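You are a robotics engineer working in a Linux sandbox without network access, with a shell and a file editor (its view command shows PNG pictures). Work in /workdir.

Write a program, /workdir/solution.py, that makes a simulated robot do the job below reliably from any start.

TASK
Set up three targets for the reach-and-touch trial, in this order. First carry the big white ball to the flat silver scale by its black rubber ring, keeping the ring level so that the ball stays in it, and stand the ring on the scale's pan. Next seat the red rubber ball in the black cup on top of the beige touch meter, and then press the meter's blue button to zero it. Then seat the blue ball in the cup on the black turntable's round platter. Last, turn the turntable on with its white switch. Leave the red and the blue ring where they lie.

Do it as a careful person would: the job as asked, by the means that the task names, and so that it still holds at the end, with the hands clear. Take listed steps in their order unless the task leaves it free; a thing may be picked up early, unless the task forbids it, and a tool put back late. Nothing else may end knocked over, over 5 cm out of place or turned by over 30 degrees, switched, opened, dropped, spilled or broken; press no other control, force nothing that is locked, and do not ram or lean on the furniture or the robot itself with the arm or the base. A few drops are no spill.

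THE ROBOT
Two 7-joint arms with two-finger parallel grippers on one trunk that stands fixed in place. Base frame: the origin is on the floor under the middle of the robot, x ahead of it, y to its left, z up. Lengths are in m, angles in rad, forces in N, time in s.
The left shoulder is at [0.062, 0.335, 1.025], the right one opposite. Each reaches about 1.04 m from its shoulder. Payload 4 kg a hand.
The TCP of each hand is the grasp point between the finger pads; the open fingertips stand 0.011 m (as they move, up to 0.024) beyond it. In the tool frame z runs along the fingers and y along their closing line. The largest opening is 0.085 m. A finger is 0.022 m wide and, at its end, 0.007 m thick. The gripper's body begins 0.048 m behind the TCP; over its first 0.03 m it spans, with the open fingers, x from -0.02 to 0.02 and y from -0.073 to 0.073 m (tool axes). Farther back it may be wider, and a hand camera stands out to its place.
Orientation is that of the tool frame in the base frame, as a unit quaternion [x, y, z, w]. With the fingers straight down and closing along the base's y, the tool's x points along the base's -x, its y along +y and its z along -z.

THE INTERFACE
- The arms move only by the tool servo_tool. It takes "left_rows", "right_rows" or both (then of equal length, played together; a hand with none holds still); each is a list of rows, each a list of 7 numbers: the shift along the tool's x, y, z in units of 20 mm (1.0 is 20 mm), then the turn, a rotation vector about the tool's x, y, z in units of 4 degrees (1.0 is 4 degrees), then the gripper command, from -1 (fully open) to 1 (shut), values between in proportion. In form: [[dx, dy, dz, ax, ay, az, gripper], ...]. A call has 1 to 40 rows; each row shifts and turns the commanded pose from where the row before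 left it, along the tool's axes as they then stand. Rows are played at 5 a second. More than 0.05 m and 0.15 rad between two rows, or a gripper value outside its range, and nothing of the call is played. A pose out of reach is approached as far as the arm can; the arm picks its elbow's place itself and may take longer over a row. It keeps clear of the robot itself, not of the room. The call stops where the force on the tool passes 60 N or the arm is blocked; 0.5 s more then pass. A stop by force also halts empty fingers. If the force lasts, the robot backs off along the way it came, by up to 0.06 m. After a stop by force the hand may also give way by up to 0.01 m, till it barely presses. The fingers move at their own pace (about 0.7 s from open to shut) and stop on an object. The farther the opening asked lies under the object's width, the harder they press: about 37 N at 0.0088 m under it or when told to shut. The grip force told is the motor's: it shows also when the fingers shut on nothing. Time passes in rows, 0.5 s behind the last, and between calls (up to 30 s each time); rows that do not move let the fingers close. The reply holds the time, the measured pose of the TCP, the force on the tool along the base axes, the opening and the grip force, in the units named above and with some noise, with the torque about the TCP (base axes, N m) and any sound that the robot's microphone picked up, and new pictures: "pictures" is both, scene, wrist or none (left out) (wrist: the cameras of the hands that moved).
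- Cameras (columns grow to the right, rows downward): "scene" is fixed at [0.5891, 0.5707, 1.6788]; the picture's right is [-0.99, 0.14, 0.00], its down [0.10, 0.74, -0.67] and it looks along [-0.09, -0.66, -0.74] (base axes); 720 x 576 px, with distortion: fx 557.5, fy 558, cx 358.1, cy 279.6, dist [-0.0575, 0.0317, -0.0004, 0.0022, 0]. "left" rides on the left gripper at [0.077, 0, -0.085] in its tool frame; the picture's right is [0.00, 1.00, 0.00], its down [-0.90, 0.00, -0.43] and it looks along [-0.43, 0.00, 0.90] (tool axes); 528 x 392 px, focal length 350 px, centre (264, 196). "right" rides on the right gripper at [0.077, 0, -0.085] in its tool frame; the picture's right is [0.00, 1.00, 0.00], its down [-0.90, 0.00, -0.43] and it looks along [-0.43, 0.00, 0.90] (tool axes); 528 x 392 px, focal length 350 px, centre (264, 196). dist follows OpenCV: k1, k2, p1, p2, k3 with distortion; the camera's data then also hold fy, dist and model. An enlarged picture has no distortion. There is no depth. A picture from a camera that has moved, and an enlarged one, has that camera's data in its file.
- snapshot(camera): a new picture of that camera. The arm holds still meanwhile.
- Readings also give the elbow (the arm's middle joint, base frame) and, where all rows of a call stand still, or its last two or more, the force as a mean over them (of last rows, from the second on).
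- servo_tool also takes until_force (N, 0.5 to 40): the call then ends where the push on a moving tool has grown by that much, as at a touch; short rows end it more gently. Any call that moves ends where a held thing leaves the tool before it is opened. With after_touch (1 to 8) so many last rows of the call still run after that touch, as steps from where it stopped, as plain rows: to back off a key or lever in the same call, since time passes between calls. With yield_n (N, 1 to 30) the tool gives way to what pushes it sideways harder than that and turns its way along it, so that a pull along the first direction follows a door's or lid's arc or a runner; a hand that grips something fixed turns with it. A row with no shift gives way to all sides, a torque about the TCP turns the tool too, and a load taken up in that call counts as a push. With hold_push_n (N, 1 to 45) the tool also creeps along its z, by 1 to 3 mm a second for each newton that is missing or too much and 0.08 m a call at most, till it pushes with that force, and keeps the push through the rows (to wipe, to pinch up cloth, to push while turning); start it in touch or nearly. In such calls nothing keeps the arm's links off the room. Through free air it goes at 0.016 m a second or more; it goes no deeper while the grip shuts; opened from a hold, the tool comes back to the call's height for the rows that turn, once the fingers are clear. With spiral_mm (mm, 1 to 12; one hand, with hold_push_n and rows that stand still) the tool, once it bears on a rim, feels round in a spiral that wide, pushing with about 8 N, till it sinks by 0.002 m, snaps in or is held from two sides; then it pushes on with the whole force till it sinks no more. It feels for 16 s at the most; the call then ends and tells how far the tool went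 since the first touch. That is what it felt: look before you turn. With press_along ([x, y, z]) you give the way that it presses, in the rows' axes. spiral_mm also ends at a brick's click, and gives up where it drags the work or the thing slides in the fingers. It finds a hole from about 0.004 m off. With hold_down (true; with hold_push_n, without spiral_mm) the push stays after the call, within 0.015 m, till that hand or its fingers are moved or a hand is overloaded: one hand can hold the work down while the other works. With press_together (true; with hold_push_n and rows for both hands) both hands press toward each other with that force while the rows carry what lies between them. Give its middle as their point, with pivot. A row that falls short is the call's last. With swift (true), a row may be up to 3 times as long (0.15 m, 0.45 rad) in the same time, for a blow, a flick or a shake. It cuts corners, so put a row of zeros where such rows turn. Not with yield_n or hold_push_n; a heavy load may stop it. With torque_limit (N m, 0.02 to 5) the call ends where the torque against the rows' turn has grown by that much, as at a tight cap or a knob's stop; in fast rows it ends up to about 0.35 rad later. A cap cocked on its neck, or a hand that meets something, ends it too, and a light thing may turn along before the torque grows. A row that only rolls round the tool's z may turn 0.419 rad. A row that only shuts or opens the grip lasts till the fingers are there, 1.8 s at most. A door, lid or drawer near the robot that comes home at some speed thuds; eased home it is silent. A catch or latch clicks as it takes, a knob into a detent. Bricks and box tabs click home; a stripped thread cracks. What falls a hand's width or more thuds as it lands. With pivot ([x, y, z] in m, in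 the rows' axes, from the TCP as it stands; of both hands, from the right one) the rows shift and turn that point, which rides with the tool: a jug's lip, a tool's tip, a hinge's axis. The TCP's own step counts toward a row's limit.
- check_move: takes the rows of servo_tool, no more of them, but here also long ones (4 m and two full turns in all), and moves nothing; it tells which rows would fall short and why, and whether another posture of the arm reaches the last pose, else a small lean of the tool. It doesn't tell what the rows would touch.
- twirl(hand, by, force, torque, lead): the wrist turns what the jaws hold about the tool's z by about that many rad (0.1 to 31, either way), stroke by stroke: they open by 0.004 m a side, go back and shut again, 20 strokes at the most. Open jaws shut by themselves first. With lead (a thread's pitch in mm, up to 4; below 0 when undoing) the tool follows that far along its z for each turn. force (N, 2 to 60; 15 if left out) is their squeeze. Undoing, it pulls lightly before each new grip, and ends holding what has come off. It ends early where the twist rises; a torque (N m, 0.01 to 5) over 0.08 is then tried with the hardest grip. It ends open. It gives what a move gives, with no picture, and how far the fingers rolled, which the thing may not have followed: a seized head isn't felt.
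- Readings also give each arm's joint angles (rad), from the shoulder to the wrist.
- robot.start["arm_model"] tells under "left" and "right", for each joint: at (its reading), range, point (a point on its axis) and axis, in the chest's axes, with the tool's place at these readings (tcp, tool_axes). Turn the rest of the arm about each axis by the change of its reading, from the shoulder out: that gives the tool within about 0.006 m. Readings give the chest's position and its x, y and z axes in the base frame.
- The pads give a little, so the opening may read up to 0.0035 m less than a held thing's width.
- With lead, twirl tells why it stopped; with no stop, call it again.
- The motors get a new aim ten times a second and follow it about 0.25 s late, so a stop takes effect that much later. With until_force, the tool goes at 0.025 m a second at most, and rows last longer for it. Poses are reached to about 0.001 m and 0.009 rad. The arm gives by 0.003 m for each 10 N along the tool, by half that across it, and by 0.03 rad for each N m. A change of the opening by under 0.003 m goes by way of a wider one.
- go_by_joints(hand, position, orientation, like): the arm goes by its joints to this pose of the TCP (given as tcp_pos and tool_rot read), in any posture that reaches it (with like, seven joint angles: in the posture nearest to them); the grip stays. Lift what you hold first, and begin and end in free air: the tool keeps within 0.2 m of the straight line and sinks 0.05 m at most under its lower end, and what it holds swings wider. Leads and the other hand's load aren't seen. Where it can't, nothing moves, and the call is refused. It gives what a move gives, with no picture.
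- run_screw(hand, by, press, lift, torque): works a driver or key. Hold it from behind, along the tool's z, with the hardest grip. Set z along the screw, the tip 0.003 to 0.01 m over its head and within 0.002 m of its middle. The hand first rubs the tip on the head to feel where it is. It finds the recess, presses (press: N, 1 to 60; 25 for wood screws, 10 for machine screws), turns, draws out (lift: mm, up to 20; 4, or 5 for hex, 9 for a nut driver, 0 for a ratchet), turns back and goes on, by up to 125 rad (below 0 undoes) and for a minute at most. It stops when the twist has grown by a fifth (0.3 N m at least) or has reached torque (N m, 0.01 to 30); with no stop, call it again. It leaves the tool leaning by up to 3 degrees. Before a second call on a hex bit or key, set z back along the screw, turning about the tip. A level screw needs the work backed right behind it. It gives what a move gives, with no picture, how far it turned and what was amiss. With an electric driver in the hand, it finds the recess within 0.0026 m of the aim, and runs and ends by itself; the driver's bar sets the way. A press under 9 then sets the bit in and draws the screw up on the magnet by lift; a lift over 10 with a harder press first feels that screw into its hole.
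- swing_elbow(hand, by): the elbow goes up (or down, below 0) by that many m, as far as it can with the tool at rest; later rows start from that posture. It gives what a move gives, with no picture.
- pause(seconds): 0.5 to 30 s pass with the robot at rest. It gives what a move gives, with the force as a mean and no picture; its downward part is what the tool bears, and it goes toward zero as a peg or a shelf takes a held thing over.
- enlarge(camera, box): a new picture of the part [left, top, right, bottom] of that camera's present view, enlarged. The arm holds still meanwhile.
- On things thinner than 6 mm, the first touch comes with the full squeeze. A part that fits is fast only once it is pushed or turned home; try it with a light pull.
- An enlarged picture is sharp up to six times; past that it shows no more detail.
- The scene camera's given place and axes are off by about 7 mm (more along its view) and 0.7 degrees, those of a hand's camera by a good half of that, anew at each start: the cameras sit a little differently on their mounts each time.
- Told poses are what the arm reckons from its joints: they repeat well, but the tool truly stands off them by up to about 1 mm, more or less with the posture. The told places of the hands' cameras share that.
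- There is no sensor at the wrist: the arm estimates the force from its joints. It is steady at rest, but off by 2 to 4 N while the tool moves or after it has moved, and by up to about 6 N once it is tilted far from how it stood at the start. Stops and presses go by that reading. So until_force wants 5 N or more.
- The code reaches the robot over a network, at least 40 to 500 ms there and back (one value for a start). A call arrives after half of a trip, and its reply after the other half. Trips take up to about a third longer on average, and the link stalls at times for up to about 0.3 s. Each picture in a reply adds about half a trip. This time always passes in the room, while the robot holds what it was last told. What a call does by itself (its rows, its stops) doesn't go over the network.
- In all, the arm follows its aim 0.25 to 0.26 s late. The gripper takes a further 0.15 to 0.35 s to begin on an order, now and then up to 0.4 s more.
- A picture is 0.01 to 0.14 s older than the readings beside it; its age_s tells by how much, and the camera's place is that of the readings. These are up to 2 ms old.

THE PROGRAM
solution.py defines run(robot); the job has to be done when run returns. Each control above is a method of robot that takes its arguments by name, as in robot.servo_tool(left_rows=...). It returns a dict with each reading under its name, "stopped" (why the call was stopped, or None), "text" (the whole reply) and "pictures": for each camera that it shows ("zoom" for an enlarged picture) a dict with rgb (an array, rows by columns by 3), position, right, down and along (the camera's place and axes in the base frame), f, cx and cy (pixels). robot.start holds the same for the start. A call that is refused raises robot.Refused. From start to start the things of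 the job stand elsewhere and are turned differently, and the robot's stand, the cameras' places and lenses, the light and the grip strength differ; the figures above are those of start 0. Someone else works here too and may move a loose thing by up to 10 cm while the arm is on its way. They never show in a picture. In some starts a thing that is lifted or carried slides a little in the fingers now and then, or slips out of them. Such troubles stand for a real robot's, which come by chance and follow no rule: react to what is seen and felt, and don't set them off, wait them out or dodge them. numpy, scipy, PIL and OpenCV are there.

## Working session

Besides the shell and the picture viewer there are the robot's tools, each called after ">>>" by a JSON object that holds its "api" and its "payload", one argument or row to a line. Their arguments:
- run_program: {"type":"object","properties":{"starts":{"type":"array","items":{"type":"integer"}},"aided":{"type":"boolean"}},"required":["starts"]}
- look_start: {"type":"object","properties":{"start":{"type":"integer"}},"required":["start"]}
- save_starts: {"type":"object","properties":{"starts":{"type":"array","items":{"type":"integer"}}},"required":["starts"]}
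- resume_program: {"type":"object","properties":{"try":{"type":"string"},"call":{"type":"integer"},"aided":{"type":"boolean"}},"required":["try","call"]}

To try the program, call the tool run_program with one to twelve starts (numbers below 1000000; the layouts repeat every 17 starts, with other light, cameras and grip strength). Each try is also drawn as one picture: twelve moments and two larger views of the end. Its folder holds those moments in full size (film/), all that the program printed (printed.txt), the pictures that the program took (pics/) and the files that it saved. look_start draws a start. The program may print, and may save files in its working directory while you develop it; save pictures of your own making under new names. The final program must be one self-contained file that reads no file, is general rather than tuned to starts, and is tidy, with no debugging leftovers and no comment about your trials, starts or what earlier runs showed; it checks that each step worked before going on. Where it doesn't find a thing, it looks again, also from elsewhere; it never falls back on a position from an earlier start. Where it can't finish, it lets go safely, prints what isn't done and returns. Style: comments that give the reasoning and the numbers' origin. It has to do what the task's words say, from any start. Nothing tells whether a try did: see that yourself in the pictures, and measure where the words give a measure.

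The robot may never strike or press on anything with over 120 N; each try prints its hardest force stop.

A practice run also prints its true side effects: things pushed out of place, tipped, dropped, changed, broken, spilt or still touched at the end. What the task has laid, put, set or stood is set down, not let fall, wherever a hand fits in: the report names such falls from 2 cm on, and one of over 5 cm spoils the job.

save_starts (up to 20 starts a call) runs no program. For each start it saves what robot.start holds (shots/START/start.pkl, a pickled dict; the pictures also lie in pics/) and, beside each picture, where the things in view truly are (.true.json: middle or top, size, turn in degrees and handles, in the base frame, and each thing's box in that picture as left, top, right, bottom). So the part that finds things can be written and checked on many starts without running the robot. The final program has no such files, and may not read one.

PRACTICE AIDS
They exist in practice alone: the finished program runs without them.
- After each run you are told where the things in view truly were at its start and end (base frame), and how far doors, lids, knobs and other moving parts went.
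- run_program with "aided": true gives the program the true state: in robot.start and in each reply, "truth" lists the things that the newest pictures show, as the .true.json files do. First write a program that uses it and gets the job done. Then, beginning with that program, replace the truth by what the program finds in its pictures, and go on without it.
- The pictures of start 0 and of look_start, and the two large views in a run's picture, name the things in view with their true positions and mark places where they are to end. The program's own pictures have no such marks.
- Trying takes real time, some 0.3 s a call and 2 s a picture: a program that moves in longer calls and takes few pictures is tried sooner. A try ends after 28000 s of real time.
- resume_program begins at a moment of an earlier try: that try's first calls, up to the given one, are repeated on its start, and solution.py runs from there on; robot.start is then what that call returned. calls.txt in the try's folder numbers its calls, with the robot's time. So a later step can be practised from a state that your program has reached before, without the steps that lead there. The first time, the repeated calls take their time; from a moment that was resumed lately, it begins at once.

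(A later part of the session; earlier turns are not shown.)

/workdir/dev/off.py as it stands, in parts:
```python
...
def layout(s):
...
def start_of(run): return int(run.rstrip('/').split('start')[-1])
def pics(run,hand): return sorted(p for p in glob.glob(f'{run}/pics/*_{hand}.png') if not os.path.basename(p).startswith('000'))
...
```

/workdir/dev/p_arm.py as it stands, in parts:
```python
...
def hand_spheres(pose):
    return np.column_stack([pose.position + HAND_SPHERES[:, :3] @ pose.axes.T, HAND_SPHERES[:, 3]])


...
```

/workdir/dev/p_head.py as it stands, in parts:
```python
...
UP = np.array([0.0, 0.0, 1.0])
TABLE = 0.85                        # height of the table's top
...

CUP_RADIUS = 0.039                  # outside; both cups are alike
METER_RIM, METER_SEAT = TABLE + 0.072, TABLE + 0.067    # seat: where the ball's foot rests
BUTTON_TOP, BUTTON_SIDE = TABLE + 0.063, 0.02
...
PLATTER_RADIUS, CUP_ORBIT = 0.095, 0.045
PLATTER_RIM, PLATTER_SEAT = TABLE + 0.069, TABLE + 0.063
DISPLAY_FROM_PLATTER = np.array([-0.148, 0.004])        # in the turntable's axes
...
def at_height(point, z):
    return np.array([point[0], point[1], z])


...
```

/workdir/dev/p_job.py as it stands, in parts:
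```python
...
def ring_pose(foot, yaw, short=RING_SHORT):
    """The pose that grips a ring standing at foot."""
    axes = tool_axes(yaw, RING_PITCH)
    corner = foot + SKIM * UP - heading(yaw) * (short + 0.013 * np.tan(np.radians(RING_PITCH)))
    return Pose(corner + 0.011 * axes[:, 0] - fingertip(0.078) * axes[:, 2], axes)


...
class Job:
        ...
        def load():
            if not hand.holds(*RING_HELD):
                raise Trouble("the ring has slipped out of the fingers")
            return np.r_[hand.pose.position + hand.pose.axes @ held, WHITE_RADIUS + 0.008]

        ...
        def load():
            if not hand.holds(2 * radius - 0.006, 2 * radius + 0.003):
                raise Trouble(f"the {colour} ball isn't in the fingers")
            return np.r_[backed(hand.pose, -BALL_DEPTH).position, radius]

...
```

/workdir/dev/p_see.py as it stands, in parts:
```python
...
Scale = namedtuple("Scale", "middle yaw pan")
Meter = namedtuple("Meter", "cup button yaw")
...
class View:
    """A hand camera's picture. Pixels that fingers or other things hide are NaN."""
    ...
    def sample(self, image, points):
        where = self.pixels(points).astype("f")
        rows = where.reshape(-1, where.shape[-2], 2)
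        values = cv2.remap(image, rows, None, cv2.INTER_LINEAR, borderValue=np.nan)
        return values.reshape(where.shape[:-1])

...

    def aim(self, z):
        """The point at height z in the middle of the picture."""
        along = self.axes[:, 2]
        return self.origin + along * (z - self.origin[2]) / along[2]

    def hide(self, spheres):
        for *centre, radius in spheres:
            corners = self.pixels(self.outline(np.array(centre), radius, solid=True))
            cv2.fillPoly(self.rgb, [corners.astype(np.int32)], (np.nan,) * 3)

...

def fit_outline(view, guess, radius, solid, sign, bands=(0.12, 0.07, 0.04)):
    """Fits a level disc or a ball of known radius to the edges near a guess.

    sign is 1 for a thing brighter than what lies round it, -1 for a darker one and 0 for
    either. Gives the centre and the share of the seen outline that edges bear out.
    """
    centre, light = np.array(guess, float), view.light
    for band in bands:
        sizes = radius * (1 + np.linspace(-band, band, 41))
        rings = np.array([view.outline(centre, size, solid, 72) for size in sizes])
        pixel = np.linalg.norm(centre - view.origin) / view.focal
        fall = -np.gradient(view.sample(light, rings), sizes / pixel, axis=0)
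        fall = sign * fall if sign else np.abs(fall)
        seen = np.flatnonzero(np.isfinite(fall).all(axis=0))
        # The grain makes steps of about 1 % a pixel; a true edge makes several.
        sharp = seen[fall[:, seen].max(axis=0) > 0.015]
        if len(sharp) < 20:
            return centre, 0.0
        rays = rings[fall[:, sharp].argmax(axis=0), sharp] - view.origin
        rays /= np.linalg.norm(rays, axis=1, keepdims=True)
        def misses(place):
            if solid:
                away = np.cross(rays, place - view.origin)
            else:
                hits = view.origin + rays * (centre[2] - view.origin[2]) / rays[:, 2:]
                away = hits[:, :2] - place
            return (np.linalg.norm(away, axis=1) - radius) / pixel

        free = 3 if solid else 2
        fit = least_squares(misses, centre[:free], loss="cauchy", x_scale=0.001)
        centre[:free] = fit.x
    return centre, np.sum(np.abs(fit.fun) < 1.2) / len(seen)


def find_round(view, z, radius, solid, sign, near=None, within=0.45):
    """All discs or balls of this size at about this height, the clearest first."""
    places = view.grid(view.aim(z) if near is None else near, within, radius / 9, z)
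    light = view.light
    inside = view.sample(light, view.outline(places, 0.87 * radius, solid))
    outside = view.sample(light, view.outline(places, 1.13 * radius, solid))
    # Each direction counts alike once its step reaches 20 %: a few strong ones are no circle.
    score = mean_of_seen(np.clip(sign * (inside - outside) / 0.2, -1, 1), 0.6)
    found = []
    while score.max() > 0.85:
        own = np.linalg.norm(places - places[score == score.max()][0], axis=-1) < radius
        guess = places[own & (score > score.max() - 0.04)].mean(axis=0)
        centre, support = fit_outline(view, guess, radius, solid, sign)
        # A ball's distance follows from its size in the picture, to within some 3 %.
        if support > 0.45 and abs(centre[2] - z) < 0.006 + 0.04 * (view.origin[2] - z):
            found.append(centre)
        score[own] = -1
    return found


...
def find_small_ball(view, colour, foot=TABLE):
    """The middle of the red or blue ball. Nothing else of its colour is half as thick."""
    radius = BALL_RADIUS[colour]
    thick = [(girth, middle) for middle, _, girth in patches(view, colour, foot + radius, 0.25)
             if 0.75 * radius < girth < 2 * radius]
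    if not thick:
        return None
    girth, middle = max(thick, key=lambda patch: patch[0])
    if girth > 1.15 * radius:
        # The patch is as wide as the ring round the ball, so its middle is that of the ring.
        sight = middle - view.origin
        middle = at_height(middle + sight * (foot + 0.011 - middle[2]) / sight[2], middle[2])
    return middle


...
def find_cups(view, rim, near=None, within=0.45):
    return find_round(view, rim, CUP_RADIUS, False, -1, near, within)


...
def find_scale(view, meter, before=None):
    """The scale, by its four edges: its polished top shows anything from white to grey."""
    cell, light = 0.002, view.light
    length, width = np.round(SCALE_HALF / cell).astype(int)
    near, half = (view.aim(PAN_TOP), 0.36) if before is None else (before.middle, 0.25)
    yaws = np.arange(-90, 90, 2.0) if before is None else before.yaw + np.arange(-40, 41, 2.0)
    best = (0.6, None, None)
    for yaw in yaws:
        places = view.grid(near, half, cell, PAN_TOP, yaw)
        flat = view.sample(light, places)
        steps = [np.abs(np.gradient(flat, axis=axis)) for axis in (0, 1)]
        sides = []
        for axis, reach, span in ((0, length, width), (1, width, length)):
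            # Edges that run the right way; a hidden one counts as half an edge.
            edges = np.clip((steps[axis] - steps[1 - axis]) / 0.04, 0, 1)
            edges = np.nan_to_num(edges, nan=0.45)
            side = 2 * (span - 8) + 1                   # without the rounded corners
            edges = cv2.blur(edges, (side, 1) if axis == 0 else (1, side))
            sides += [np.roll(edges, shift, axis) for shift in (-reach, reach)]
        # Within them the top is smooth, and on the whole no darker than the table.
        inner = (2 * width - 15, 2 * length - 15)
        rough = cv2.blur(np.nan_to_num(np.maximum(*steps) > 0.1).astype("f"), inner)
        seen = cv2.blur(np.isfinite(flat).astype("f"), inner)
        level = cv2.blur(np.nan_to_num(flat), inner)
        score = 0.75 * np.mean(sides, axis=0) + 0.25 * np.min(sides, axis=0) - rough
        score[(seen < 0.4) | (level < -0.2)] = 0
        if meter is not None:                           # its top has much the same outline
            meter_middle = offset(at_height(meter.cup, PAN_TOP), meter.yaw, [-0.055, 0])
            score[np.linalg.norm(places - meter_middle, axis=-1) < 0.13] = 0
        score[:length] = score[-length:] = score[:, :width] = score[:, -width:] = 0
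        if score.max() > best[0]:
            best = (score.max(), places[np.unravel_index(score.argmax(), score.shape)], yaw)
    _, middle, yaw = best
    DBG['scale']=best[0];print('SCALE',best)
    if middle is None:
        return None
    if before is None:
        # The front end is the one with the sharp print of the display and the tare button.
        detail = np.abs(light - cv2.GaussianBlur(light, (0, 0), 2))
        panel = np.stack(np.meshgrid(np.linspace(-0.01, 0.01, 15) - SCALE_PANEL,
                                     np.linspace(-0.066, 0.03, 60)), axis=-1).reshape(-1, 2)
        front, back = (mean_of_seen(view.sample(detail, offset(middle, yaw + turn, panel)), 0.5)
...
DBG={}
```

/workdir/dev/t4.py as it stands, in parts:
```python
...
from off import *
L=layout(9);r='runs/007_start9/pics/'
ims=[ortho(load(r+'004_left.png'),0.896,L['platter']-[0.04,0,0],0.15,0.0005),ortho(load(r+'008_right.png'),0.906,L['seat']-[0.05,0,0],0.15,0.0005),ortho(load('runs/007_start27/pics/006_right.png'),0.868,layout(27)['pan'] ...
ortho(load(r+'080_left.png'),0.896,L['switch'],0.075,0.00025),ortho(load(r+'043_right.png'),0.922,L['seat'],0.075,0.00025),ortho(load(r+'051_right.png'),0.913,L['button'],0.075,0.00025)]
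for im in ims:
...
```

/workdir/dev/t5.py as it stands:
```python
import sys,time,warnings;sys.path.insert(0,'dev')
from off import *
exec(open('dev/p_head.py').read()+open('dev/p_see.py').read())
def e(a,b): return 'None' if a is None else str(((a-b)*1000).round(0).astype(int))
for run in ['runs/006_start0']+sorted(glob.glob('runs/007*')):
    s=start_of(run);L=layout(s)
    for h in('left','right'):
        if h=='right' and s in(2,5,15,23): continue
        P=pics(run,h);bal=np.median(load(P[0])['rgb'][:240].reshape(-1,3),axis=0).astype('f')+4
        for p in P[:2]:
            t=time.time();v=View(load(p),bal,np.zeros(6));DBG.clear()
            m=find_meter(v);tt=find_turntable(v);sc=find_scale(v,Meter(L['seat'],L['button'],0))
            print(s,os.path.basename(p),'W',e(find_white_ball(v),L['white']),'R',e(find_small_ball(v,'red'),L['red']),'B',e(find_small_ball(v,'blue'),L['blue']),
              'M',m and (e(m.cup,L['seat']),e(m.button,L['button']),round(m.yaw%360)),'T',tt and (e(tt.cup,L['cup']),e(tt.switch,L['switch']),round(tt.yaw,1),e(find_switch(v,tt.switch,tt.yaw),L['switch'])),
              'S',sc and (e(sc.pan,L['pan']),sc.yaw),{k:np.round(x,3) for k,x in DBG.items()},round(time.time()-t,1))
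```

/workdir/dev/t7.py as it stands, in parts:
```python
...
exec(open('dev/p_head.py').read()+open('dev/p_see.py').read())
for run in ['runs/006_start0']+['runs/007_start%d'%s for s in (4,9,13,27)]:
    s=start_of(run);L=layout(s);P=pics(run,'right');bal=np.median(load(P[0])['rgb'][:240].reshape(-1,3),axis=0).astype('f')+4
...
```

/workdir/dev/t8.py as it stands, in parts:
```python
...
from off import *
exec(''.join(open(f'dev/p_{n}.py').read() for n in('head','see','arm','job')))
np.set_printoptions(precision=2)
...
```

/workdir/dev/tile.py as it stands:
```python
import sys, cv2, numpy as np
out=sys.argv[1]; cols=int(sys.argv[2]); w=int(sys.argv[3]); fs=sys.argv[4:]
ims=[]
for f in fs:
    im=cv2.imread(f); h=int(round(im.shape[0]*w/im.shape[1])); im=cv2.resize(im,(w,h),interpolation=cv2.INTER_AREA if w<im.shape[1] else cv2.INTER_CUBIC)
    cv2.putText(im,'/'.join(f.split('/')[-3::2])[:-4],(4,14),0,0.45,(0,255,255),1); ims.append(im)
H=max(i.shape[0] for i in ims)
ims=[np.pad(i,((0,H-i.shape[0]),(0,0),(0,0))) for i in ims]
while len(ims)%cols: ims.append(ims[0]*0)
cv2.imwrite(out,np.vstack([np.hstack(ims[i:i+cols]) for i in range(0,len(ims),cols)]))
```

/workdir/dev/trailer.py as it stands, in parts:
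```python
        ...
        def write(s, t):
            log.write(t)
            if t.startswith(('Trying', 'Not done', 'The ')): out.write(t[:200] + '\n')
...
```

```bash
cd /workdir; d=$(ls -d runs/*_start4 | tail -1); sed -n '20,$p' $d/log.txt | sed 's/ F\[[^]]*\]//; s/stopped in row.*as was asked.*/touch/' | cut -c1-150
```

```text
ROOM 0.0 [ 0.6977 -0.3341  0.8667] 54.99999999999999 1.0
  14 servo r t42.6 p[0.6857, -0.2929, 1.0887] w0.0851 g0.1 q[0.11, 0.6, -0.26, 1.01, 0.55, 1.36, -1.14]
  15 go_by r t50.3 p[0.6664, -0.3787, 1.0896] w0.0851 g0.0 q[-1.14, 1.02, -1.35, 1.39, -0.05, 0.85, 1.27]
  16 servo r t52.1 p[0.6677, -0.3773, 0.9373] w0.0851 g0.1 q[-1.14, 1.27, -1.25, 1.54, 0.04, 0.63, 1.45]
  17 snapshot right
CAL [ 0.7101 -0.3185  0.902 ] [ 0.0012 -0.0003  0.0023 -0.0005  0.0044 -0.0001]
  18 check_move right
CHECK every row is in reach
  19 servo r t54.4 p[0.6766, -0.3673, 0.8702] w0.0851 g0.0 q[-1.1, 1.39, -1.2, 1.53, 0.09, 0.56, 1.51]
  20 servo r t57.2 p[0.6763, -0.3673, 0.8648] w0.0851 g0.2 q[-1.1, 1.4, -1.2, 1.53, 0.09, 0.56, 1.52]
     > touch
LEVEL 9.298925318767907e-05
  21 servo r t58.0 p[0.6765, -0.3659, 0.8686] w0.0851 g0.0 q[-1.1, 1.39, -1.2, 1.53, 0.09, 0.56, 1.51]
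  22 snapshot right
CAL [ 0.7102 -0.3186  0.902 ] [ 0.0008 -0.0004  0.0026 -0.0006  0.0056 -0.0008]
  23 servo r t60.0 p[0.6991, -0.3357, 0.8665] w0.0851 g0.1 q[-1.02, 1.39, -1.2, 1.51, 0.09, 0.5, 1.49]
  24 servo r t60.7 p[0.699, -0.3347, 0.8677] w0.0851 g0.0 q[-1.02, 1.39, -1.2, 1.51, 0.08, 0.5, 1.49]
  25 servo r t61.5 p[0.6986, -0.3345, 0.8666] w0.0851 g0.1 q[-1.02, 1.39, -1.2, 1.52, 0.08, 0.49, 1.48]
  26 servo r t62.8 p[0.6983, -0.3346, 0.867] w0.0752 g10.7 q[-1.02, 1.39, -1.2, 1.52, 0.08, 0.49, 1.48]
      truth white ball [ 0.71  -0.32   0.902] -> [ 0.712 -0.317  0.905]
RING 0.006 [-0.0005  0.0002  0.0002] 0.0752 10.7
  27 servo r t64.2 p[0.6981, -0.335, 0.8866] w0.0752 g10.5 q[-1.02, 1.35, -1.21, 1.53, 0.07, 0.5, 1.46]
      truth white ball [ 0.712 -0.317  0.905] -> [ 0.712 -0.317  0.924]
ROOM 0.002777777777777778 [ 0.4851 -0.1552  0.8847] 65.0 0.41249120802781913
CARRY z 0.9297070107468124
  28 servo r t69.2 p[0.6984, -0.335, 0.9296] w0.0752 g11.1 q[-1.03, 1.27, -1.23, 1.52, 0.04, 0.54, 1.41]
      truth white ball [ 0.712 -0.317  0.924] -> [ 0.712 -0.317  0.967]
  29 servo r t72.6 p[0.4847, -0.155, 0.9306] w0.0752 g10.0 q[-1.04, 1.17, -1.31, 2.26, 0.05, 0.01, 1.36]
      truth white ball [ 0.712 -0.317  0.967] -> [ 0.495 -0.135  0.968]
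  30 snapshot left
SCALE (np.float32(0.6198781), array([ 0.4775, -0.1372,  0.868 ]), np.float64(0.0))
  31 servo r t74.3 p[0.4844, -0.1552, 0.9037] w0.0752 g11.0 q[-1.02, 1.22, -1.25, 2.27, 0.08, -0.04, 1.39]
      truth white ball [ 0.494 -0.135  0.968] -> [ 0.495 -0.135  0.941]
  32 snapshot left
SCALE (np.float32(0.65477127), array([ 0.4756, -0.1393,  0.868 ]), np.float64(2.0))
  33 servo r t75.6 p[0.4859, -0.1558, 0.8969] w0.0752 g10.7 q[-1.02, 1.25, -1.24, 2.26, 0.1, -0.04, 1.4]
      truth white ball [ 0.495 -0.135  0.941] -> [ 0.496 -0.135  0.935]
  34 servo r t79.2 p[0.4859, -0.1557, 0.8852] w0.0752 g10.5 q[-1.01, 1.28, -1.22, 2.27, 0.12, -0.06, 1.41]
     > touch
      truth white ball [ 0.496 -0.135  0.935] -> [ 0.496 -0.135  0.923]
DOWN True [ 0.0008 -0.0005  0.0005]
  35 servo r t80.4 p[0.4859, -0.1557, 0.8852] w0.0851 g0.1 q[-1.01, 1.28, -1.22, 2.27, 0.12, -0.06, 1.41]
      truth white ball [ 0.496 -0.135  0.923] -> [ 0.495 -0.138  0.92 ]
  36 servo r t82.0 p[0.4677, -0.1923, 0.905] w0.0851 g0.0 q[-1.16, 1.24, -1.27, 2.28, 0.13, 0.06, 1.41]
  37 servo r t84.2 p[0.4679, -0.192, 1.09] w0.0851 g0.1 q[-1.35, 0.88, -1.68, 2.1, -0.12, 0.45, 1.18]
  38 snapshot left
SCALE (np.float32(0.8307389), array([ 0.4776, -0.1413,  0.868 ]), np.float64(0.0))
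  39 snapshot left
ONPAN 0.8472222222222222 [0.0042 0.0011 0.0063] [0.0025 0.0052 0.0583]
Done: stand the white ball's ring on the scale
  40 go_by l t89.5 p[0.5497, 0.4502, 1.1499] w0.0851 g0.1 q[-0.9, 0.22, -0.73, 1.43, 0.06, 1.12, 0.2]
  41 go_by r t94.3 p[0.4879, -0.2794, 1.0902] w0.0851 g0.0 q[-0.66, 0.0, -0.76, 1.81, -0.02, 0.88, 0.04]
  42 servo r t95.3 p[0.4885, -0.2778, 1.0498] w0.0851 g0.0 q[-0.63, 0.05, -0.76, 1.92, 0.04, 0.74, -0.03]
  43 snapshot right
ROOM 0.013888888888888888 [ 0.5185 -0.2806  0.89  ] 56.93468742601537 0.9861111111111112
  44 servo r t97.3 p[0.4876, -0.2785, 1.0896] w0.0851 g0.0 q[-0.64, 0.0, -0.75, 1.81, 0.0, 0.88, 0.02]
  45 go_by r t100.4 p[0.5063, -0.2986, 1.0899] w0.0851 g0.1 q[-0.88, 0.38, -1.09, 1.51, 0.11, 1.24, 0.83]
  46 servo r t102.0 p[0.5063, -0.2986, 0.9565] w0.0851 g0.1 q[-0.8, 0.51, -0.98, 1.8, 0.23, 0.85, 0.78]
  47 snapshot right
BALL [ 0.5202 -0.2778  0.88  ] [ 0.52   -0.2781  0.88  ]
  48 servo r t103.8 p[0.5188, -0.2813, 0.8895] w0.0851 g0.1 q[-0.66, 0.62, -0.86, 1.87, 0.33, 0.66, 0.7]
  49 servo r t105.1 p[0.5186, -0.2814, 0.89] w0.0595 g20.6 q[-0.66, 0.61, -0.86, 1.87, 0.33, 0.66, 0.7]
  50 servo r t106.5 p[0.5186, -0.2816, 0.9149] w0.0595 g20.2 q[-0.69, 0.58, -0.9, 1.84, 0.29, 0.73, 0.72]
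      truth red ball [ 0.52 -0.28  0.88] -> [ 0.52  -0.28   0.905]
CARRY z 0.9919860934210992
  51 servo r t108.5 p[0.5188, -0.2811, 0.9921] w0.0595 g20.4 q[-0.75, 0.48, -0.98, 1.7, 0.19, 0.95, 0.77]
      truth red ball [ 0.52  -0.28   0.905] -> [ 0.52  -0.28   0.982]
  52 servo r t111.9 p[0.7027, -0.0883, 0.9909] w0.0595 g20.6 q[0.14, 0.79, -0.51, 0.99, 0.43, 1.14, -0.22]
      truth red ball [ 0.52  -0.28   0.982] -> [ 0.705 -0.088  0.981]
  53 snapshot right
CUP [ 0.7626 -0.0659  0.922 ] [ 0.7609 -0.0683  0.922 ] 72
  54 servo r t113.3 p[0.7579, -0.0684, 0.992] w0.0595 g20.7 q[0.23, 0.96, -0.48, 0.61, 0.43, 1.31, -0.14]
      truth red ball [ 0.705 -0.088  0.981] -> [ 0.76  -0.068  0.982]
  55 servo r t114.5 p[0.7576, -0.07, 0.9692] w0.0595 g20.8 q[0.22, 0.96, -0.48, 0.68, 0.43, 1.24, -0.15]
      truth red ball [ 0.76  -0.068  0.982] -> [ 0.76 -0.07  0.96]
  56 servo r t118.9 p[0.7582, -0.0697, 0.9553] w0.0595 g20.8 q[0.21, 0.97, -0.47, 0.72, 0.43, 1.2, -0.16]
     > touch
      truth red ball [ 0.76 -0.07  0.96] -> [ 0.76  -0.069  0.946]
DOWN True [ 0.0003 -0.0003 -0.0017]
  57 servo r t120.1 p[0.7581, -0.07, 0.9546] w0.0851 g0.0 q[0.21, 0.97, -0.47, 0.72, 0.43, 1.2, -0.16]
  58 servo r t121.6 p[0.7449, -0.0752, 0.9983] w0.0851 g0.1 q[0.21, 0.91, -0.48, 0.7, 0.42, 1.27, -0.15]
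  59 servo r t122.6 p[0.7267, -0.0814, 1.0543] w0.0851 g0.1 q[0.21, 0.84, -0.48, 0.65, 0.39, 1.39, -0.13]
  60 snapshot right
SEATED [ 0.76   -0.0678  0.947 ] [ 0.7609 -0.0683  0.947 ]
Done: seat the red ball on the meter
  61 servo r t124.0 p[0.7273, -0.0822, 1.0907] w0.0851 g0.0 q[0.25, 0.87, -0.47, 0.47, 0.39, 1.53, -0.09]
  62 go_by r t127.0 p[0.6017, -0.1209, 1.0902] w0.0851 g0.1 q[-0.1, 0.42, -0.72, 1.39, 0.4, 1.0, -0.28]
  63 servo r t128.1 p[0.6011, -0.1216, 1.043] w0.0851 g0.1 q[-0.1, 0.45, -0.72, 1.5, 0.45, 0.88, -0.34]
  64 snapshot right
BUTTON [ 0.6325 -0.109   0.913 ] [array([ 0.6287, -0.1131,  0.913 ])]
  65 servo r t130.1 p[0.6012, -0.1213, 1.0429] w0.0 g20.1 q[-0.1, 0.45, -0.72, 1.5, 0.45, 0.88, -0.34]
  66 servo r t132.0 p[0.6317, -0.1113, 0.9463] w0.0 g20.1 q[0.04, 0.74, -0.62, 1.26, 0.48, 1.07, -0.31]
  67 servo r t136.4 p[0.6317, -0.1114, 0.9332] w0.0 g15.2 q[0.04, 0.74, -0.61, 1.29, 0.49, 1.03, -0.32]
     > heard: click
PRESS True [-0.0005  0.0003 -0.0054]
  68 servo r t137.4 p[0.6322, -0.1114, 0.9641] w0.0 g20.1 q[0.05, 0.72, -0.62, 1.23, 0.47, 1.12, -0.3]
  69 servo r t138.1 p[0.6325, -0.1118, 0.9692] w0.0 g20.5 q[0.05, 0.72, -0.62, 1.22, 0.47, 1.13, -0.3]
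  70 servo r t139.9 p[0.6326, -0.1124, 0.9691] w0.0851 g0.0 q[0.05, 0.71, -0.62, 1.23, 0.47, 1.12, -0.3]
Done: zero the meter
  71 servo r t141.5 p[0.6319, -0.1116, 1.0893] w0.0851 g0.1 q[0.09, 0.66, -0.65, 0.92, 0.44, 1.46, -0.22]
  72 go_by r t144.7 p[0.5498, -0.4503, 1.1502] w0.0851 g0.0 q[-0.86, 0.21, -0.68, 1.43, 0.04, 1.12, 0.21]
  73 go_by l t146.9 p[0.4519, 0.1943, 1.0904] w0.0851 g0.1 q[-0.44, -0.05, -0.72, 1.85, -0.07, 0.89, 0.09]
  74 servo l t147.9 p[0.4524, 0.1949, 1.0478] w0.0851 g0.1 q[-0.43, -0.0, -0.72, 1.96, -0.04, 0.75, 0.08]
  75 snapshot left
ROOM 0.0 [0.4803 0.1834 0.888 ] -19.92622035271217 1.0
  76 servo l t150.4 p[0.4517, 0.1956, 1.0904] w0.0851 g0.1 q[-0.43, -0.05, -0.7, 1.85, -0.09, 0.89, 0.12]
  77 go_by l t151.7 p[0.4599, 0.191, 1.0904] w0.0851 g0.0 q[-0.37, 0.08, -0.75, 1.7, 0.07, 1.06, -0.04]
  78 servo l t153.3 p[0.4595, 0.1907, 0.9548] w0.0851 g0.1 q[-0.27, 0.26, -0.71, 2.02, 0.31, 0.64, -0.28]
  79 snapshot left
BALL [0.4833 0.1823 0.878 ] [0.482  0.1821 0.878 ]
  80 servo l t155.2 p[0.4794, 0.1835, 0.8873] w0.0851 g0.1 q[-0.08, 0.41, -0.53, 2.06, 0.52, 0.46, -0.47]
  81 servo l t156.6 p[0.4793, 0.1836, 0.8874] w0.0557 g20.1 q[-0.08, 0.41, -0.53, 2.06, 0.52, 0.46, -0.47]
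      truth blue ball [0.48  0.18  0.878] -> [0.481 0.183 0.878]
  82 servo l t157.9 p[0.4792, 0.1838, 0.913] w0.0557 g20.1 q[-0.13, 0.36, -0.6, 2.03, 0.45, 0.54, -0.4]
      truth blue ball [0.481 0.183 0.878] -> [0.481 0.183 0.904]
CARRY z 0.9859860934210992
  83 servo l t160.0 p[0.4791, 0.1833, 0.9861] w0.0557 g20.0 q[-0.26, 0.26, -0.74, 1.89, 0.3, 0.76, -0.26]
      truth blue ball [0.481 0.183 0.904] -> [0.481 0.183 0.976]
  84 servo l t163.2 p[0.7187, 0.1654, 0.9853] w0.0557 g20.3 q[-0.01, 0.78, -0.56, 1.05, 0.46, 1.1, -0.26]
      truth blue ball [0.481 0.183 0.976] -> [0.716 0.166 0.972]
  85 snapshot left
Trying to seat the blue ball on the turntable: the turntable's cup isn't seen
  86 servo l t166.6 p[0.4793, 0.1859, 0.987] w0.0557 g21.0 q[-0.26, 0.26, -0.73, 1.89, 0.28, 0.77, -0.23]
      truth blue ball [0.717 0.166 0.972] -> [0.477 0.187 0.974]
  87 servo l t168.9 p[0.4793, 0.1826, 0.8994] w0.0557 g20.2 q[-0.12, 0.4, -0.59, 2.04, 0.5, 0.51, -0.44]
      truth blue ball [0.477 0.187 0.974] -> [0.477 0.184 0.886]
  88 servo l t172.0 p[0.4791, 0.1829, 0.8915] w0.0557 g20.5 q[-0.09, 0.4, -0.56, 2.05, 0.52, 0.48, -0.48]
     > touch
      truth blue ball [0.477 0.184 0.886] -> [0.477 0.184 0.879]
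  89 servo l t173.2 p[0.4796, 0.1828, 0.891] w0.0557 g20.4 q[-0.09, 0.41, -0.56, 2.05, 0.52, 0.48, -0.48]
     > touch
DOWN True [ 0.0003 -0.0008  0.0036]
  90 servo l t175.0 p[0.4796, 0.1828, 0.891] w0.0851 g0.0 q[-0.09, 0.41, -0.56, 2.05, 0.52, 0.48, -0.48]
  91 servo l t176.6 p[0.4664, 0.1874, 0.9344] w0.0851 g0.1 q[-0.19, 0.3, -0.66, 2.03, 0.39, 0.59, -0.36]
  92 servo l t178.3 p[0.4671, 0.1887, 1.0899] w0.0851 g0.0 q[-0.34, 0.12, -0.75, 1.68, 0.11, 1.08, -0.08]
  93 servo l t179.1 p[0.4671, 0.1883, 1.0894] w0.0851 g0.1 q[-0.34, 0.12, -0.75, 1.68, 0.12, 1.08, -0.08]
  94 servo r t179.9 p[0.5502, -0.4498, 1.1501] w0.0851 g0.0 q[-0.86, 0.21, -0.68, 1.43, 0.04, 1.12, 0.21]
  95 go_by l t181.3 p[0.4524, 0.1936, 1.0901] w0.0851 g0.1 q[-0.43, -0.05, -0.71, 1.85, -0.07, 0.88, 0.09]
  96 servo l t182.3 p[0.4514, 0.193, 1.0487] w0.0851 g0.0 q[-0.41, -0.0, -0.72, 1.96, -0.03, 0.75, 0.06]
  97 snapshot left
ROOM 0.0 [0.4789 0.184  0.888 ] -19.913053447838113 1.0
  98 servo l t184.4 p[0.4513, 0.1937, 1.0895] w0.0851 g0.1 q[-0.42, -0.05, -0.69, 1.85, -0.08, 0.89, 0.11]
  99 go_by l t185.7 p[0.4589, 0.1912, 1.0904] w0.0851 g0.1 q[-0.36, 0.08, -0.74, 1.7, 0.07, 1.06, -0.04]
  100 servo l t187.3 p[0.4578, 0.1911, 0.9539] w0.0851 g0.1 q[-0.26, 0.25, -0.71, 2.02, 0.31, 0.64, -0.28]
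  101 snapshot left
BALL [0.482  0.1829 0.878 ] [0.4812 0.1822 0.878 ]
  102 servo l t189.0 p[0.4787, 0.1833, 0.8879] w0.0851 g0.0 q[-0.08, 0.4, -0.53, 2.07, 0.51, 0.45, -0.48]
  103 servo l t190.4 p[0.4788, 0.1832, 0.8884] w0.0557 g21.1 q[-0.08, 0.4, -0.53, 2.07, 0.51, 0.45, -0.48]
  104 servo l t191.8 p[0.478, 0.1835, 0.9127] w0.0557 g20.6 q[-0.13, 0.36, -0.6, 2.04, 0.44, 0.52, -0.41]
      truth blue ball [0.477 0.184 0.878] -> [0.476 0.184 0.902]
CARRY z 0.9859860934210992
  105 servo l t193.8 p[0.4786, 0.183, 0.9866] w0.0557 g21.0 q[-0.28, 0.26, -0.74, 1.9, 0.29, 0.75, -0.26]
      truth blue ball [0.476 0.184 0.902] -> [0.477 0.184 0.976]
  106 servo l t197.0 p[0.7189, 0.1658, 0.9854] w0.0557 g19.8 q[-0.01, 0.78, -0.56, 1.04, 0.46, 1.11, -0.25]
      truth blue ball [0.477 0.184 0.976] -> [0.717 0.166 0.975]
  107 snapshot left
Trying to seat the blue ball on the turntable: the turntable's cup isn't seen
  108 servo l t200.3 p[0.4785, 0.183, 0.9864] w0.0557 g20.0 q[-0.26, 0.25, -0.72, 1.9, 0.28, 0.76, -0.25]
      truth blue ball [0.717 0.166 0.975] -> [0.477 0.184 0.976]
  109 servo l t202.7 p[0.4786, 0.182, 0.9008] w0.0557 g19.7 q[-0.12, 0.39, -0.59, 2.05, 0.5, 0.5, -0.46]
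      truth blue ball [0.477 0.184 0.976] -> [0.477 0.182 0.89 ]
  110 servo l t206.7 p[0.4788, 0.1818, 0.8885] w0.0557 g20.3 q[-0.09, 0.41, -0.55, 2.06, 0.53, 0.46, -0.49]
     > touch
      truth blue ball [0.477 0.182 0.89 ] -> [0.477 0.182 0.878]
DOWN True [ 0.     -0.0014  0.0001]
  111 servo l t208.1 p[0.4788, 0.1818, 0.8885] w0.0851 g0.0 q[-0.09, 0.41, -0.55, 2.06, 0.53, 0.46, -0.49]
  112 servo l t209.6 p[0.465, 0.1874, 0.9308] w0.0851 g0.1 q[-0.2, 0.31, -0.67, 2.04, 0.4, 0.57, -0.37]
  113 servo l t211.4 p[0.4658, 0.1875, 1.0908] w0.0851 g0.0 q[-0.36, 0.11, -0.77, 1.68, 0.1, 1.06, -0.09]
  114 servo l t212.2 p[0.4659, 0.1874, 1.0903] w0.0851 g0.1 q[-0.36, 0.11, -0.76, 1.68, 0.11, 1.06, -0.09]
  115 servo r t213.0 p[0.5502, -0.4498, 1.1501] w0.0851 g0.1 q[-0.86, 0.21, -0.68, 1.43, 0.04, 1.12, 0.21]
  116 go_by l t214.4 p[0.4514, 0.1947, 1.0901] w0.0851 g0.0 q[-0.45, -0.05, -0.72, 1.85, -0.08, 0.89, 0.11]
  117 servo l t215.6 p[0.4494, 0.1934, 1.0483] w0.0851 g0.0 q[-0.43, -0.01, -0.73, 1.96, -0.05, 0.75, 0.08]
  118 snapshot left
ROOM 0.0 [0.4787 0.1841 0.888 ] -19.917341949730826 1.0
  119 servo l t217.9 p[0.4495, 0.1938, 1.0896] w0.0851 g0.0 q[-0.44, -0.06, -0.7, 1.86, -0.1, 0.89, 0.12]
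  120 go_by l t219.2 p[0.4578, 0.1908, 1.0903] w0.0851 g0.1 q[-0.38, 0.08, -0.75, 1.71, 0.06, 1.06, -0.04]
  121 servo l t220.7 p[0.4586, 0.1919, 0.954] w0.0851 g0.1 q[-0.26, 0.26, -0.71, 2.02, 0.31, 0.64, -0.28]
  122 snapshot left
BALL [0.4818 0.1829 0.878 ] [0.4808 0.1822 0.878 ]
  123 servo l t222.5 p[0.4772, 0.1836, 0.8878] w0.0851 g0.1 q[-0.08, 0.4, -0.54, 2.07, 0.51, 0.46, -0.47]
  124 servo l t223.9 p[0.4772, 0.1836, 0.8883] w0.0557 g20.7 q[-0.08, 0.4, -0.54, 2.07, 0.51, 0.46, -0.47]
  125 servo l t225.2 p[0.4775, 0.1841, 0.9133] w0.0557 g20.0 q[-0.14, 0.36, -0.6, 2.03, 0.44, 0.53, -0.4]
      truth blue ball [0.477 0.184 0.878] -> [0.478 0.184 0.903]
CARRY z 0.9859860934210992
  126 servo l t227.3 p[0.4771, 0.1844, 0.9872] w0.0557 g20.4 q[-0.28, 0.25, -0.74, 1.9, 0.28, 0.76, -0.25]
      truth blue ball [0.478 0.184 0.903] -> [0.477 0.184 0.977]
  127 servo l t230.5 p[0.7185, 0.1637, 0.9859] w0.0557 g20.3 q[-0.0, 0.78, -0.56, 1.05, 0.46, 1.1, -0.25]
      truth blue ball [0.477 0.184 0.977] -> [0.719 0.163 0.975]
  128 snapshot left
Trying to seat the blue ball on the turntable: the turntable's cup isn't seen
  129 servo l t233.8 p[0.4772, 0.1839, 0.9858] w0.0557 g20.0 q[-0.25, 0.25, -0.72, 1.9, 0.28, 0.75, -0.26]
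      truth blue ball [0.719 0.163 0.976] -> [0.477 0.184 0.975]
  130 servo l t236.2 p[0.4772, 0.1829, 0.9007] w0.0557 g19.9 q[-0.13, 0.39, -0.6, 2.05, 0.48, 0.5, -0.44]
      truth blue ball [0.477 0.184 0.975] -> [0.477 0.183 0.89 ]
  131 servo l t240.2 p[0.4769, 0.1831, 0.8886] w0.0557 g20.2 q[-0.1, 0.41, -0.56, 2.07, 0.52, 0.46, -0.47]
     > touch
      truth blue ball [0.477 0.183 0.89 ] -> [0.477 0.183 0.878]
DOWN True [-0.0003 -0.0005  0.0003]
  132 servo l t241.3 p[0.4768, 0.1831, 0.8885] w0.0851 g0.1 q[-0.1, 0.41, -0.56, 2.07, 0.52, 0.46, -0.47]
  133 servo l t242.9 p[0.4638, 0.1877, 0.9314] w0.0851 g0.0 q[-0.22, 0.31, -0.68, 2.04, 0.38, 0.57, -0.35]
  134 servo l t244.8 p[0.4646, 0.1879, 1.0898] w0.0851 g0.1 q[-0.37, 0.11, -0.77, 1.68, 0.1, 1.07, -0.07]
  135 servo l t245.6 p[0.4646, 0.1878, 1.0894] w0.0851 g0.0 q[-0.37, 0.11, -0.77, 1.68, 0.1, 1.07, -0.07]
  136 servo r t246.4 p[0.5501, -0.4498, 1.1503] w0.0851 g0.1 q[-0.86, 0.21, -0.68, 1.43, 0.04, 1.12, 0.21]
Not done: seat the blue ball on the turntable; switch the turntable on
```

```bash
cd /workdir; P=runs/009_start4/pics; L=($(ls $P/*_left.png)); echo ${L[@]##*/}; python dev/tile.py dev/v.png 3 440 ${L[3]} ${L[4]} ${L[6]} ${L[8]} ${L[9]} ${L[12]}
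```

```text
000_left.png 003_left.png 017_left.png 039_left.png 042_left.png 049_left.png 050_left.png 095_left.png 100_left.png 107_left.png 121_left.png 125_left.png 132_left.png 145_left.png 149_left.png 156_left.png
```

View /workdir/dev/v.png

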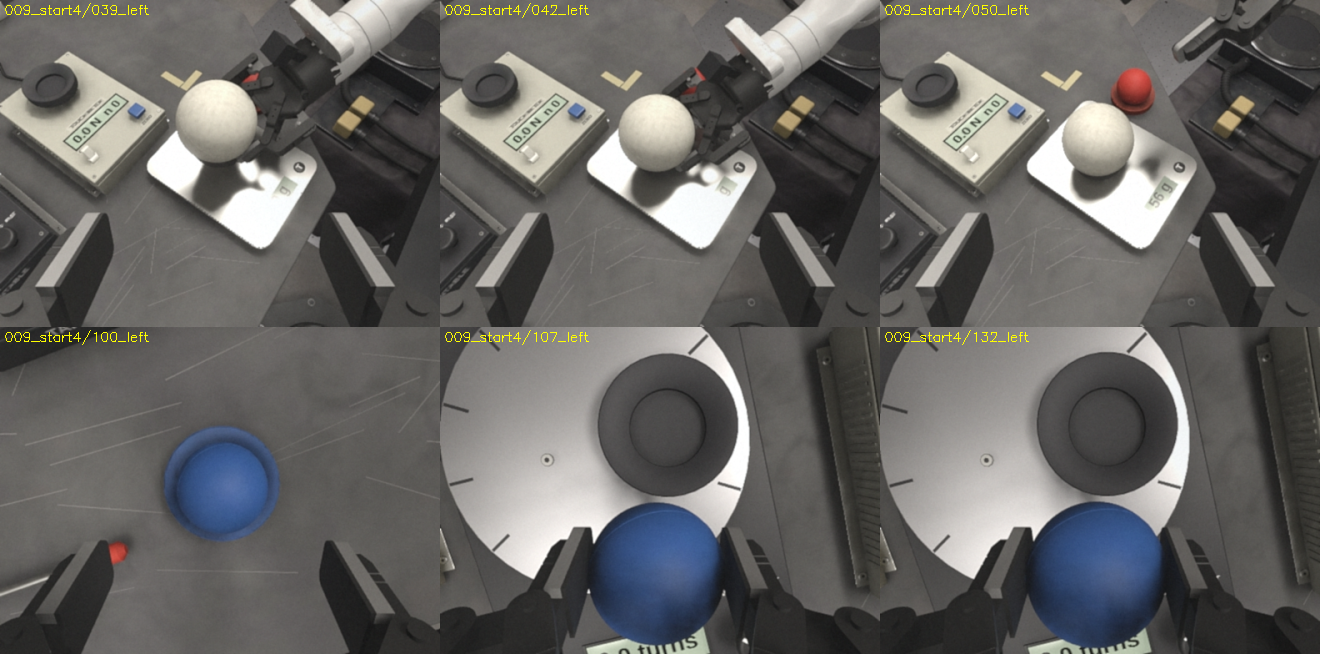

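```bash
cd /workdir; cat > dev/t6.py <<'E'
import sys,time,warnings;sys.path.insert(0,'dev')
from off import *
src=open('dev/p_head.py').read()+open('dev/p_see.py').read()
src=src.replace("        # A ball's distance follows","        print('     cand',radius,round(float(score.max()),2),round(support,2),centre)\n        # A ball's distance follows")
exec(src)
for run,p,k in [('009_start4','107_left','cup'),('009_start4','132_left','cup'),('007_start9','068_left','cup'),('007_start9','043_right','seat'),('007_start13','043_right','seat'),('007_start27','043_right','seat')]:
    s=start_of(run);L=layout(s);h=p.split('_')[1]
    P=pics('runs/'+run,h);bal=np.median(load(P[0])['rgb'][:240].reshape(-1,3),axis=0).astype('f')+4
    v=View(load(f'runs/{run}/pics/{p}.png'),bal,np.zeros(6));print(run,p,L[k],v.origin)
    print(find_cups(v,PLATTER_RIM if k=='cup' else METER_RIM,L[k],0.03))
E
python dev/t6.py
python - <<'E'
exec(open('/workdir/dev/ed.py').read()) if False else None
open('/workdir/dev/ed.py','w').write('''def sub(f,a,b):
    s=open(f).read();assert s.count(a)>=1,(f,a);open(f,'w').write(s.replace(a,b))
def cut(f,a,b,new):
    s=open(f).read();i=s.index(a);j=s.index(b,i);open(f,'w').write(s[:i]+new+s[j:])
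J='/workdir/dev/p_job.py';A='/workdir/dev/p_arm.py';S='/workdir/dev/p_see.py';H='/workdir/dev/p_head.py'
''')
exec(open('/workdir/dev/ed.py').read())
cut(S,"            if solid:\n                away","    return centre, np.sum",'''            if solid:
                away = np.cross(rays, place - view.origin)
            else:
                away = view.origin + rays * (place[2] - view.origin[2]) / rays[:, 2:] - place
            return (np.linalg.norm(away, axis=1) - radius) / pixel

        fit = least_squares(misses, centre, loss="cauchy", x_scale=0.001)
        centre = fit.x
''')
sub(S,'''        # A ball's distance follows from its size in the picture, to within some 3 %.
        if support > 0.45 and abs(centre[2] - z) < 0.006 + 0.04 * (view.origin[2] - z):
            found.append(centre)
''','''        # A ball's distance follows from its size in the picture, to within some 3 %. A disc
        # shows its side wall too, so its known height is the better guide.
        if support > 0.45 and abs(centre[2] - z) < 0.008 + (0.04 if solid else 0.1) * (view.origin[2] - z):
            found.append(centre if solid else view.slid(centre, z))
''')
cut(S,"    def aim(self, z):","    def hide",'''    def slid(self, point, z):
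        """The point at height z that lies on the same line of sight."""
        sight = point - self.origin
        return self.origin + sight * (z - self.origin[2]) / sight[2]

    def aim(self, z):
        """The point at height z in the middle of the picture."""
        return self.slid(self.origin + self.axes[:, 2], z)

''')
sub(S,'''        sight = middle - view.origin
        middle = at_height(middle + sight * (foot + 0.011 - middle[2]) / sight[2], middle[2])
''','''        middle = at_height(view.slid(middle, foot + 0.011), middle[2])
''')
E
echo; python dev/t6.py;  python dev/t5.py 2>&1 | grep -v SCALE | sed 's/np.float64//g; s/np.float32//g; s/ [A-Z] None//g; s/ [RBW] \[[^]]*\]//g; s/{.*//' | grep -E "M|T"
```

```text
009_start4 107_left [0.775 0.145 0.914] [0.7643 0.1553 1.0911]
     cand 0.039 1.0 0.4 [0.7766 0.148  0.919 ]
[]
009_start4 132_left [0.775 0.145 0.914] [0.7641 0.1544 1.0906]
     cand 0.039 1.0 0.44 [0.7794 0.147  0.919 ]
[]
007_start9 068_left [0.725 0.195 0.914] [0.71   0.1988 1.0908]
     cand 0.039 1.0 0.46 [0.7297 0.1971 0.919 ]
[array([0.7297, 0.1971, 0.919 ])]
007_start9 043_right [ 0.71  -0.02   0.917] [ 0.696  -0.0269  1.0944]
     cand 0.039 0.93 0.94 [ 0.7072 -0.0222  0.922 ]
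[array([ 0.7072, -0.0222,  0.922 ])]
007_start13 043_right [ 0.76  -0.02   0.917] [ 0.7314 -0.0327  1.099 ]
     cand 0.039 1.0 0.56 [ 0.7586 -0.019   0.922 ]
[array([ 0.7586, -0.019 ,  0.922 ])]
007_start27 043_right [ 0.81  -0.07   0.917] [ 0.7702 -0.0821  1.1013]
     cand 0.039 1.0 0.38 [ 0.8154 -0.066   0.922 ]
[]

009_start4 107_left [0.775 0.145 0.914] [0.7643 0.1553 1.0911]
     cand 0.039 1.0 1.0 [0.7774 0.1474 0.9251]
[array([0.7779, 0.1472, 0.919 ])]
009_start4 132_left [0.775 0.145 0.914] [0.7641 0.1544 1.0906]
     cand 0.039 1.0 1.0 [0.7771 0.1471 0.9252]
[array([0.7776, 0.1468, 0.919 ])]
007_start9 068_left [0.725 0.195 0.914] [0.71   0.1988 1.0908]
     cand 0.039 1.0 0.93 [0.7276 0.1959 0.9259]
[array([0.7284, 0.1958, 0.919 ])]
007_start9 043_right [ 0.71  -0.02   0.917] [ 0.696  -0.0269  1.0944]
     cand 0.039 0.93 0.94 [ 0.7072 -0.0222  0.9223]
[array([ 0.7072, -0.0222,  0.922 ])]
007_start13 043_right [ 0.76  -0.02   0.917] [ 0.7314 -0.0327  1.099 ]
     cand 0.039 1.0 0.89 [ 0.7579 -0.0194  0.9245]
[array([ 0.7582, -0.0192,  0.922 ])]
007_start27 043_right [ 0.81  -0.07   0.917] [ 0.7702 -0.0821  1.1013]
     cand 0.039 1.0 0.81 [ 0.8104 -0.0684  0.9326]
[array([ 0.813 , -0.0676,  0.922 ])]
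0 004_left.png T ('[ 2 -3  5]', '[ 3 -1  1]', (-0.5), '[ 3 -3  1]') 
0 008_right.png M ('[5 5 5]', '[2 3 0]', 0) 
13 004_left.png M ('[-2  5  5]', '[-2  1  0]', 2) T ('[2 2 5]', '[2 5 1]', (-0.5), '[0 4 1]') 
15 004_left.png T ('[5 0 5]', '[7 3 1]', (-0.8), 'None') 
2 004_left.png T ('[1 2 5]', '[2 3 1]', (-0.5), '[1 2 1]') 
23 004_left.png M ('[-6 16  5]', '[0 8 0]', 4) T ('[1 2 5]', '[1 3 1]', (-0.5), '[3 1 1]') 
27 004_left.png T ('[7 3 5]', '[7 4 1]', (0.0), '[6 3 1]') 
27 008_right.png M ('[4 3 5]', '[1 0 0]', 1) 
4 004_left.png T ('[5 3 5]', '[6 4 1]', (-0.5), '[3 3 1]') 
4 008_right.png M ('[1 8 5]', '[0 5 0]', 1) 
5 004_left.png T ('[ 4 -6  5]', '[ 4 -5  1]', (-0.5), '[ 5 -8  1]') 
9 004_left.png T ('[5 1 5]', '[5 3 1]', (-0.5), '[-1  2  1]') 
```

```bash
cd /workdir; python - <<'E'
exec(open('/workdir/dev/ed.py').read())
sub(H,"CUP_RADIUS = 0.039  ","CUP_RADIUS = 0.0395 ")
sub(H,"TABLE + 0.072, TABLE + 0.067","TABLE + 0.075, TABLE + 0.066")
sub(H,"TABLE + 0.069, TABLE + 0.063","TABLE + 0.072, TABLE + 0.063")
cut(S,"            # Edges that run the right way","        # Within them",'''            # The share of a side, less its rounded corners, that shows an edge running the
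            # right way. The less of it is seen, the nearer that share is taken to a half.
            edges = np.clip((steps[axis] - steps[1 - axis]) / 0.04, 0, 1)
            side = (2 * span - 15, 1) if axis == 0 else (1, 2 * span - 15)
            share = ((cv2.blur(np.nan_to_num(edges), side) + 0.1)
                     / (cv2.blur(np.isfinite(edges).astype("f"), side) + 0.2))
            sides += [np.roll(share, shift, axis) for shift in (-reach, reach)]
''')
sub(S,"def fit_outline(view, guess, radius, solid, sign, bands=(0.12, 0.07, 0.04)):","def fit_outline(view, image, guess, radius, solid, sign, bands=(0.12, 0.07, 0.04)):")
sub(S,"centre, light = np.array(guess, float), view.light","centre = np.array(guess, float)")
sub(S,"fall = -np.gradient(view.sample(light, rings)","fall = -np.gradient(view.sample(image, rings)")
sub(S,"fit_outline(view, guess, radius, solid, sign)","fit_outline(view, light, guess, radius, solid, sign)")
E
cat > dev/t9.py <<'E'
import sys,time,warnings;sys.path.insert(0,'dev')
from off import *
src=''.join(open(f'dev/p_{n}.py').read() for n in('head','see','arm','job'))
src=src.replace("    best = (0.6, None, None)","    best = (0.0, None, None)").replace("        if score.max() > best[0]:","        far=np.linalg.norm(places-DBG['true'],axis=-1)>0.02;DBG['other']=max(DBG.get('other',(0,)),(round(float(score[far].max()),2),tuple(places[far][score[far].argmax()].round(3)[:2].tolist()),float(yaw)))\n        if score.max() > best[0]:").replace(";print('SCALE',best)","")
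exec(src)
for run,p,yaw,z in [('009_start4','017_left',None,0),('009_start4','039_left',65,.046),('009_start4','042_left',65,.02),('009_start4','049_left',65,-1)]+[(f'007_start{s}',p,y,z) for s,y in((9,80),(13,80),(27,60)) for p,z in(('025_left',.02),)]+[('007_start9','022_left',None,0)]:
    s=start_of(run);L=layout(s)
    P=pics('runs/'+run,'left');bal=np.median(load(P[0])['rgb'][:240].reshape(-1,3),axis=0).astype('f')+4
    v=View(load(f'runs/{run}/pics/{p}.png'),bal,np.zeros(6))
    if yaw and z>0: v.hide([*hand_spheres(ring_pose(L['pan']+z*UP,yaw)),[*(L['pan']+(z+.052)*UP),.058]])
    elif yaw: v.hide([[*(L['pan']+.052*UP),.058]])
    DBG.clear();DBG['true']=L['pan']-[.018,0,0]
    sc=find_scale(v,Meter(L['seat'],L['button'],0),Scale(DBG['true'],0,L['pan']))
    print(run,p,(sc.pan-L['pan']).round(3),sc.yaw,DBG['scale'],DBG['other'],DBG['true'])
for run in ['runs/006_start0']+sorted(glob.glob('runs/007*')):
    s=start_of(run);L=layout(s)
    for h in('left','right'):
        if h=='right' and s in(2,5,15,23): continue
        P=pics(run,h);bal=np.median(load(P[0])['rgb'][:240].reshape(-1,3),axis=0).astype('f')+4
        for p in P[:2]:
            v=View(load(p),bal,np.zeros(6));DBG.clear();DBG['true']=L['pan']-[.018,0,0]
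            sc=find_scale(v,None);print(s,os.path.basename(p)[:5],round(float(DBG['scale']),2),DBG['other'][:2],end=' | ')
    print()
E
python dev/t9.py
```

```text
009_start4 017_left [0.006 0.    0.   ] 0.0 0.8227749 (0.54, (0.438, 0.026), 0.0) [ 0.47  -0.14   0.868]
009_start4 039_left [0.006 0.007 0.   ] 2.0 0.6657842 (0.51, (0.438, 0.026), 0.0) [ 0.47  -0.14   0.868]
009_start4 042_left [ 0.006 -0.001  0.   ] -2.0 0.6907258 (0.51, (0.438, 0.026), 0.0) [ 0.47  -0.14   0.868]
009_start4 049_left [ 0.008 -0.002  0.   ] 0.0 0.81995934 (0.54, (0.438, 0.026), 0.0) [ 0.47  -0.14   0.868]
007_start9 025_left [ 0.004 -0.001  0.   ] 2.0 0.6929632 (0.5, (0.388, 0.222), 0.0) [0.42  0.056 0.868]
007_start13 025_left [0.002 0.002 0.   ] 0.0 0.67285085 (0.51, (0.385, 0.145), 4.0) [ 0.401 -0.02   0.868]
007_start27 025_left [ 0.004 -0.004  0.   ] 0.0 0.69603515 (0.6, (0.488, 0.07), 2.0) [ 0.52  -0.095  0.868]
007_start9 022_left [ 0.006 -0.002  0.   ] 0.0 0.90461475 (0.52, (0.386, 0.222), 0.0) [0.42  0.056 0.868]
0 002_l 0.48 (0.48, (0.268, 0.304)) | 0 004_l 0.5 (0.5, (0.662, 0.427)) | 0 006_r 0.88 (0.57, (0.558, -0.101)) | 0 008_r 0.64 (0.57, (0.855, -0.06)) | 
13 002_l 0.72 (0.53, (0.717, 0.242)) | 13 004_l 0.61 (0.61, (0.616, 0.467)) | 13 007_r 0.85 (0.54, (0.702, -0.02)) | 13 008_r 0.58 (0.58, (0.74, 0.014)) | 
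15 002_l 0.52 (0.52, (0.724, 0.45)) | 15 004_l 0.52 (0.52, (0.619, 0.471)) | 
2 002_l 0.6 (0.6, (0.42, -0.055)) | 2 004_l 0.55 (0.55, (0.95, 0.221)) | 
23 002_l 0.88 (0.62, (0.554, 0.026)) | 23 004_l 0.58 (0.58, (0.667, 0.46)) | 
27 002_l 0.5 (0.5, (0.722, -0.029)) | 27 004_l 0.54 (0.54, (0.837, 0.455)) | 27 006_r 0.88 (0.63, (0.557, -0.094)) | 27 008_r 0.62 (0.52, (0.529, -0.065)) | 
4 002_l 0.52 (0.52, (0.716, 0.195)) | 4 004_l 0.62 (0.62, (0.959, 0.477)) | 4 006_r 0.89 (0.54, (0.689, -0.034)) | 4 008_r 0.7 (0.65, (0.497, -0.111)) | 
5 002_l 0.87 (0.59, (0.689, 0.234)) | 5 004_l 0.6 (0.6, (0.461, 0.284)) | 
9 002_l 0.85 (0.56, (0.692, 0.245)) | 9 004_l 0.54 (0.54, (0.929, 0.34)) | 9 006_r 0.74 (0.58, (0.721, 0.017)) | 9 008_r 0.58 (0.58, (0.659, -0.018)) | 
```

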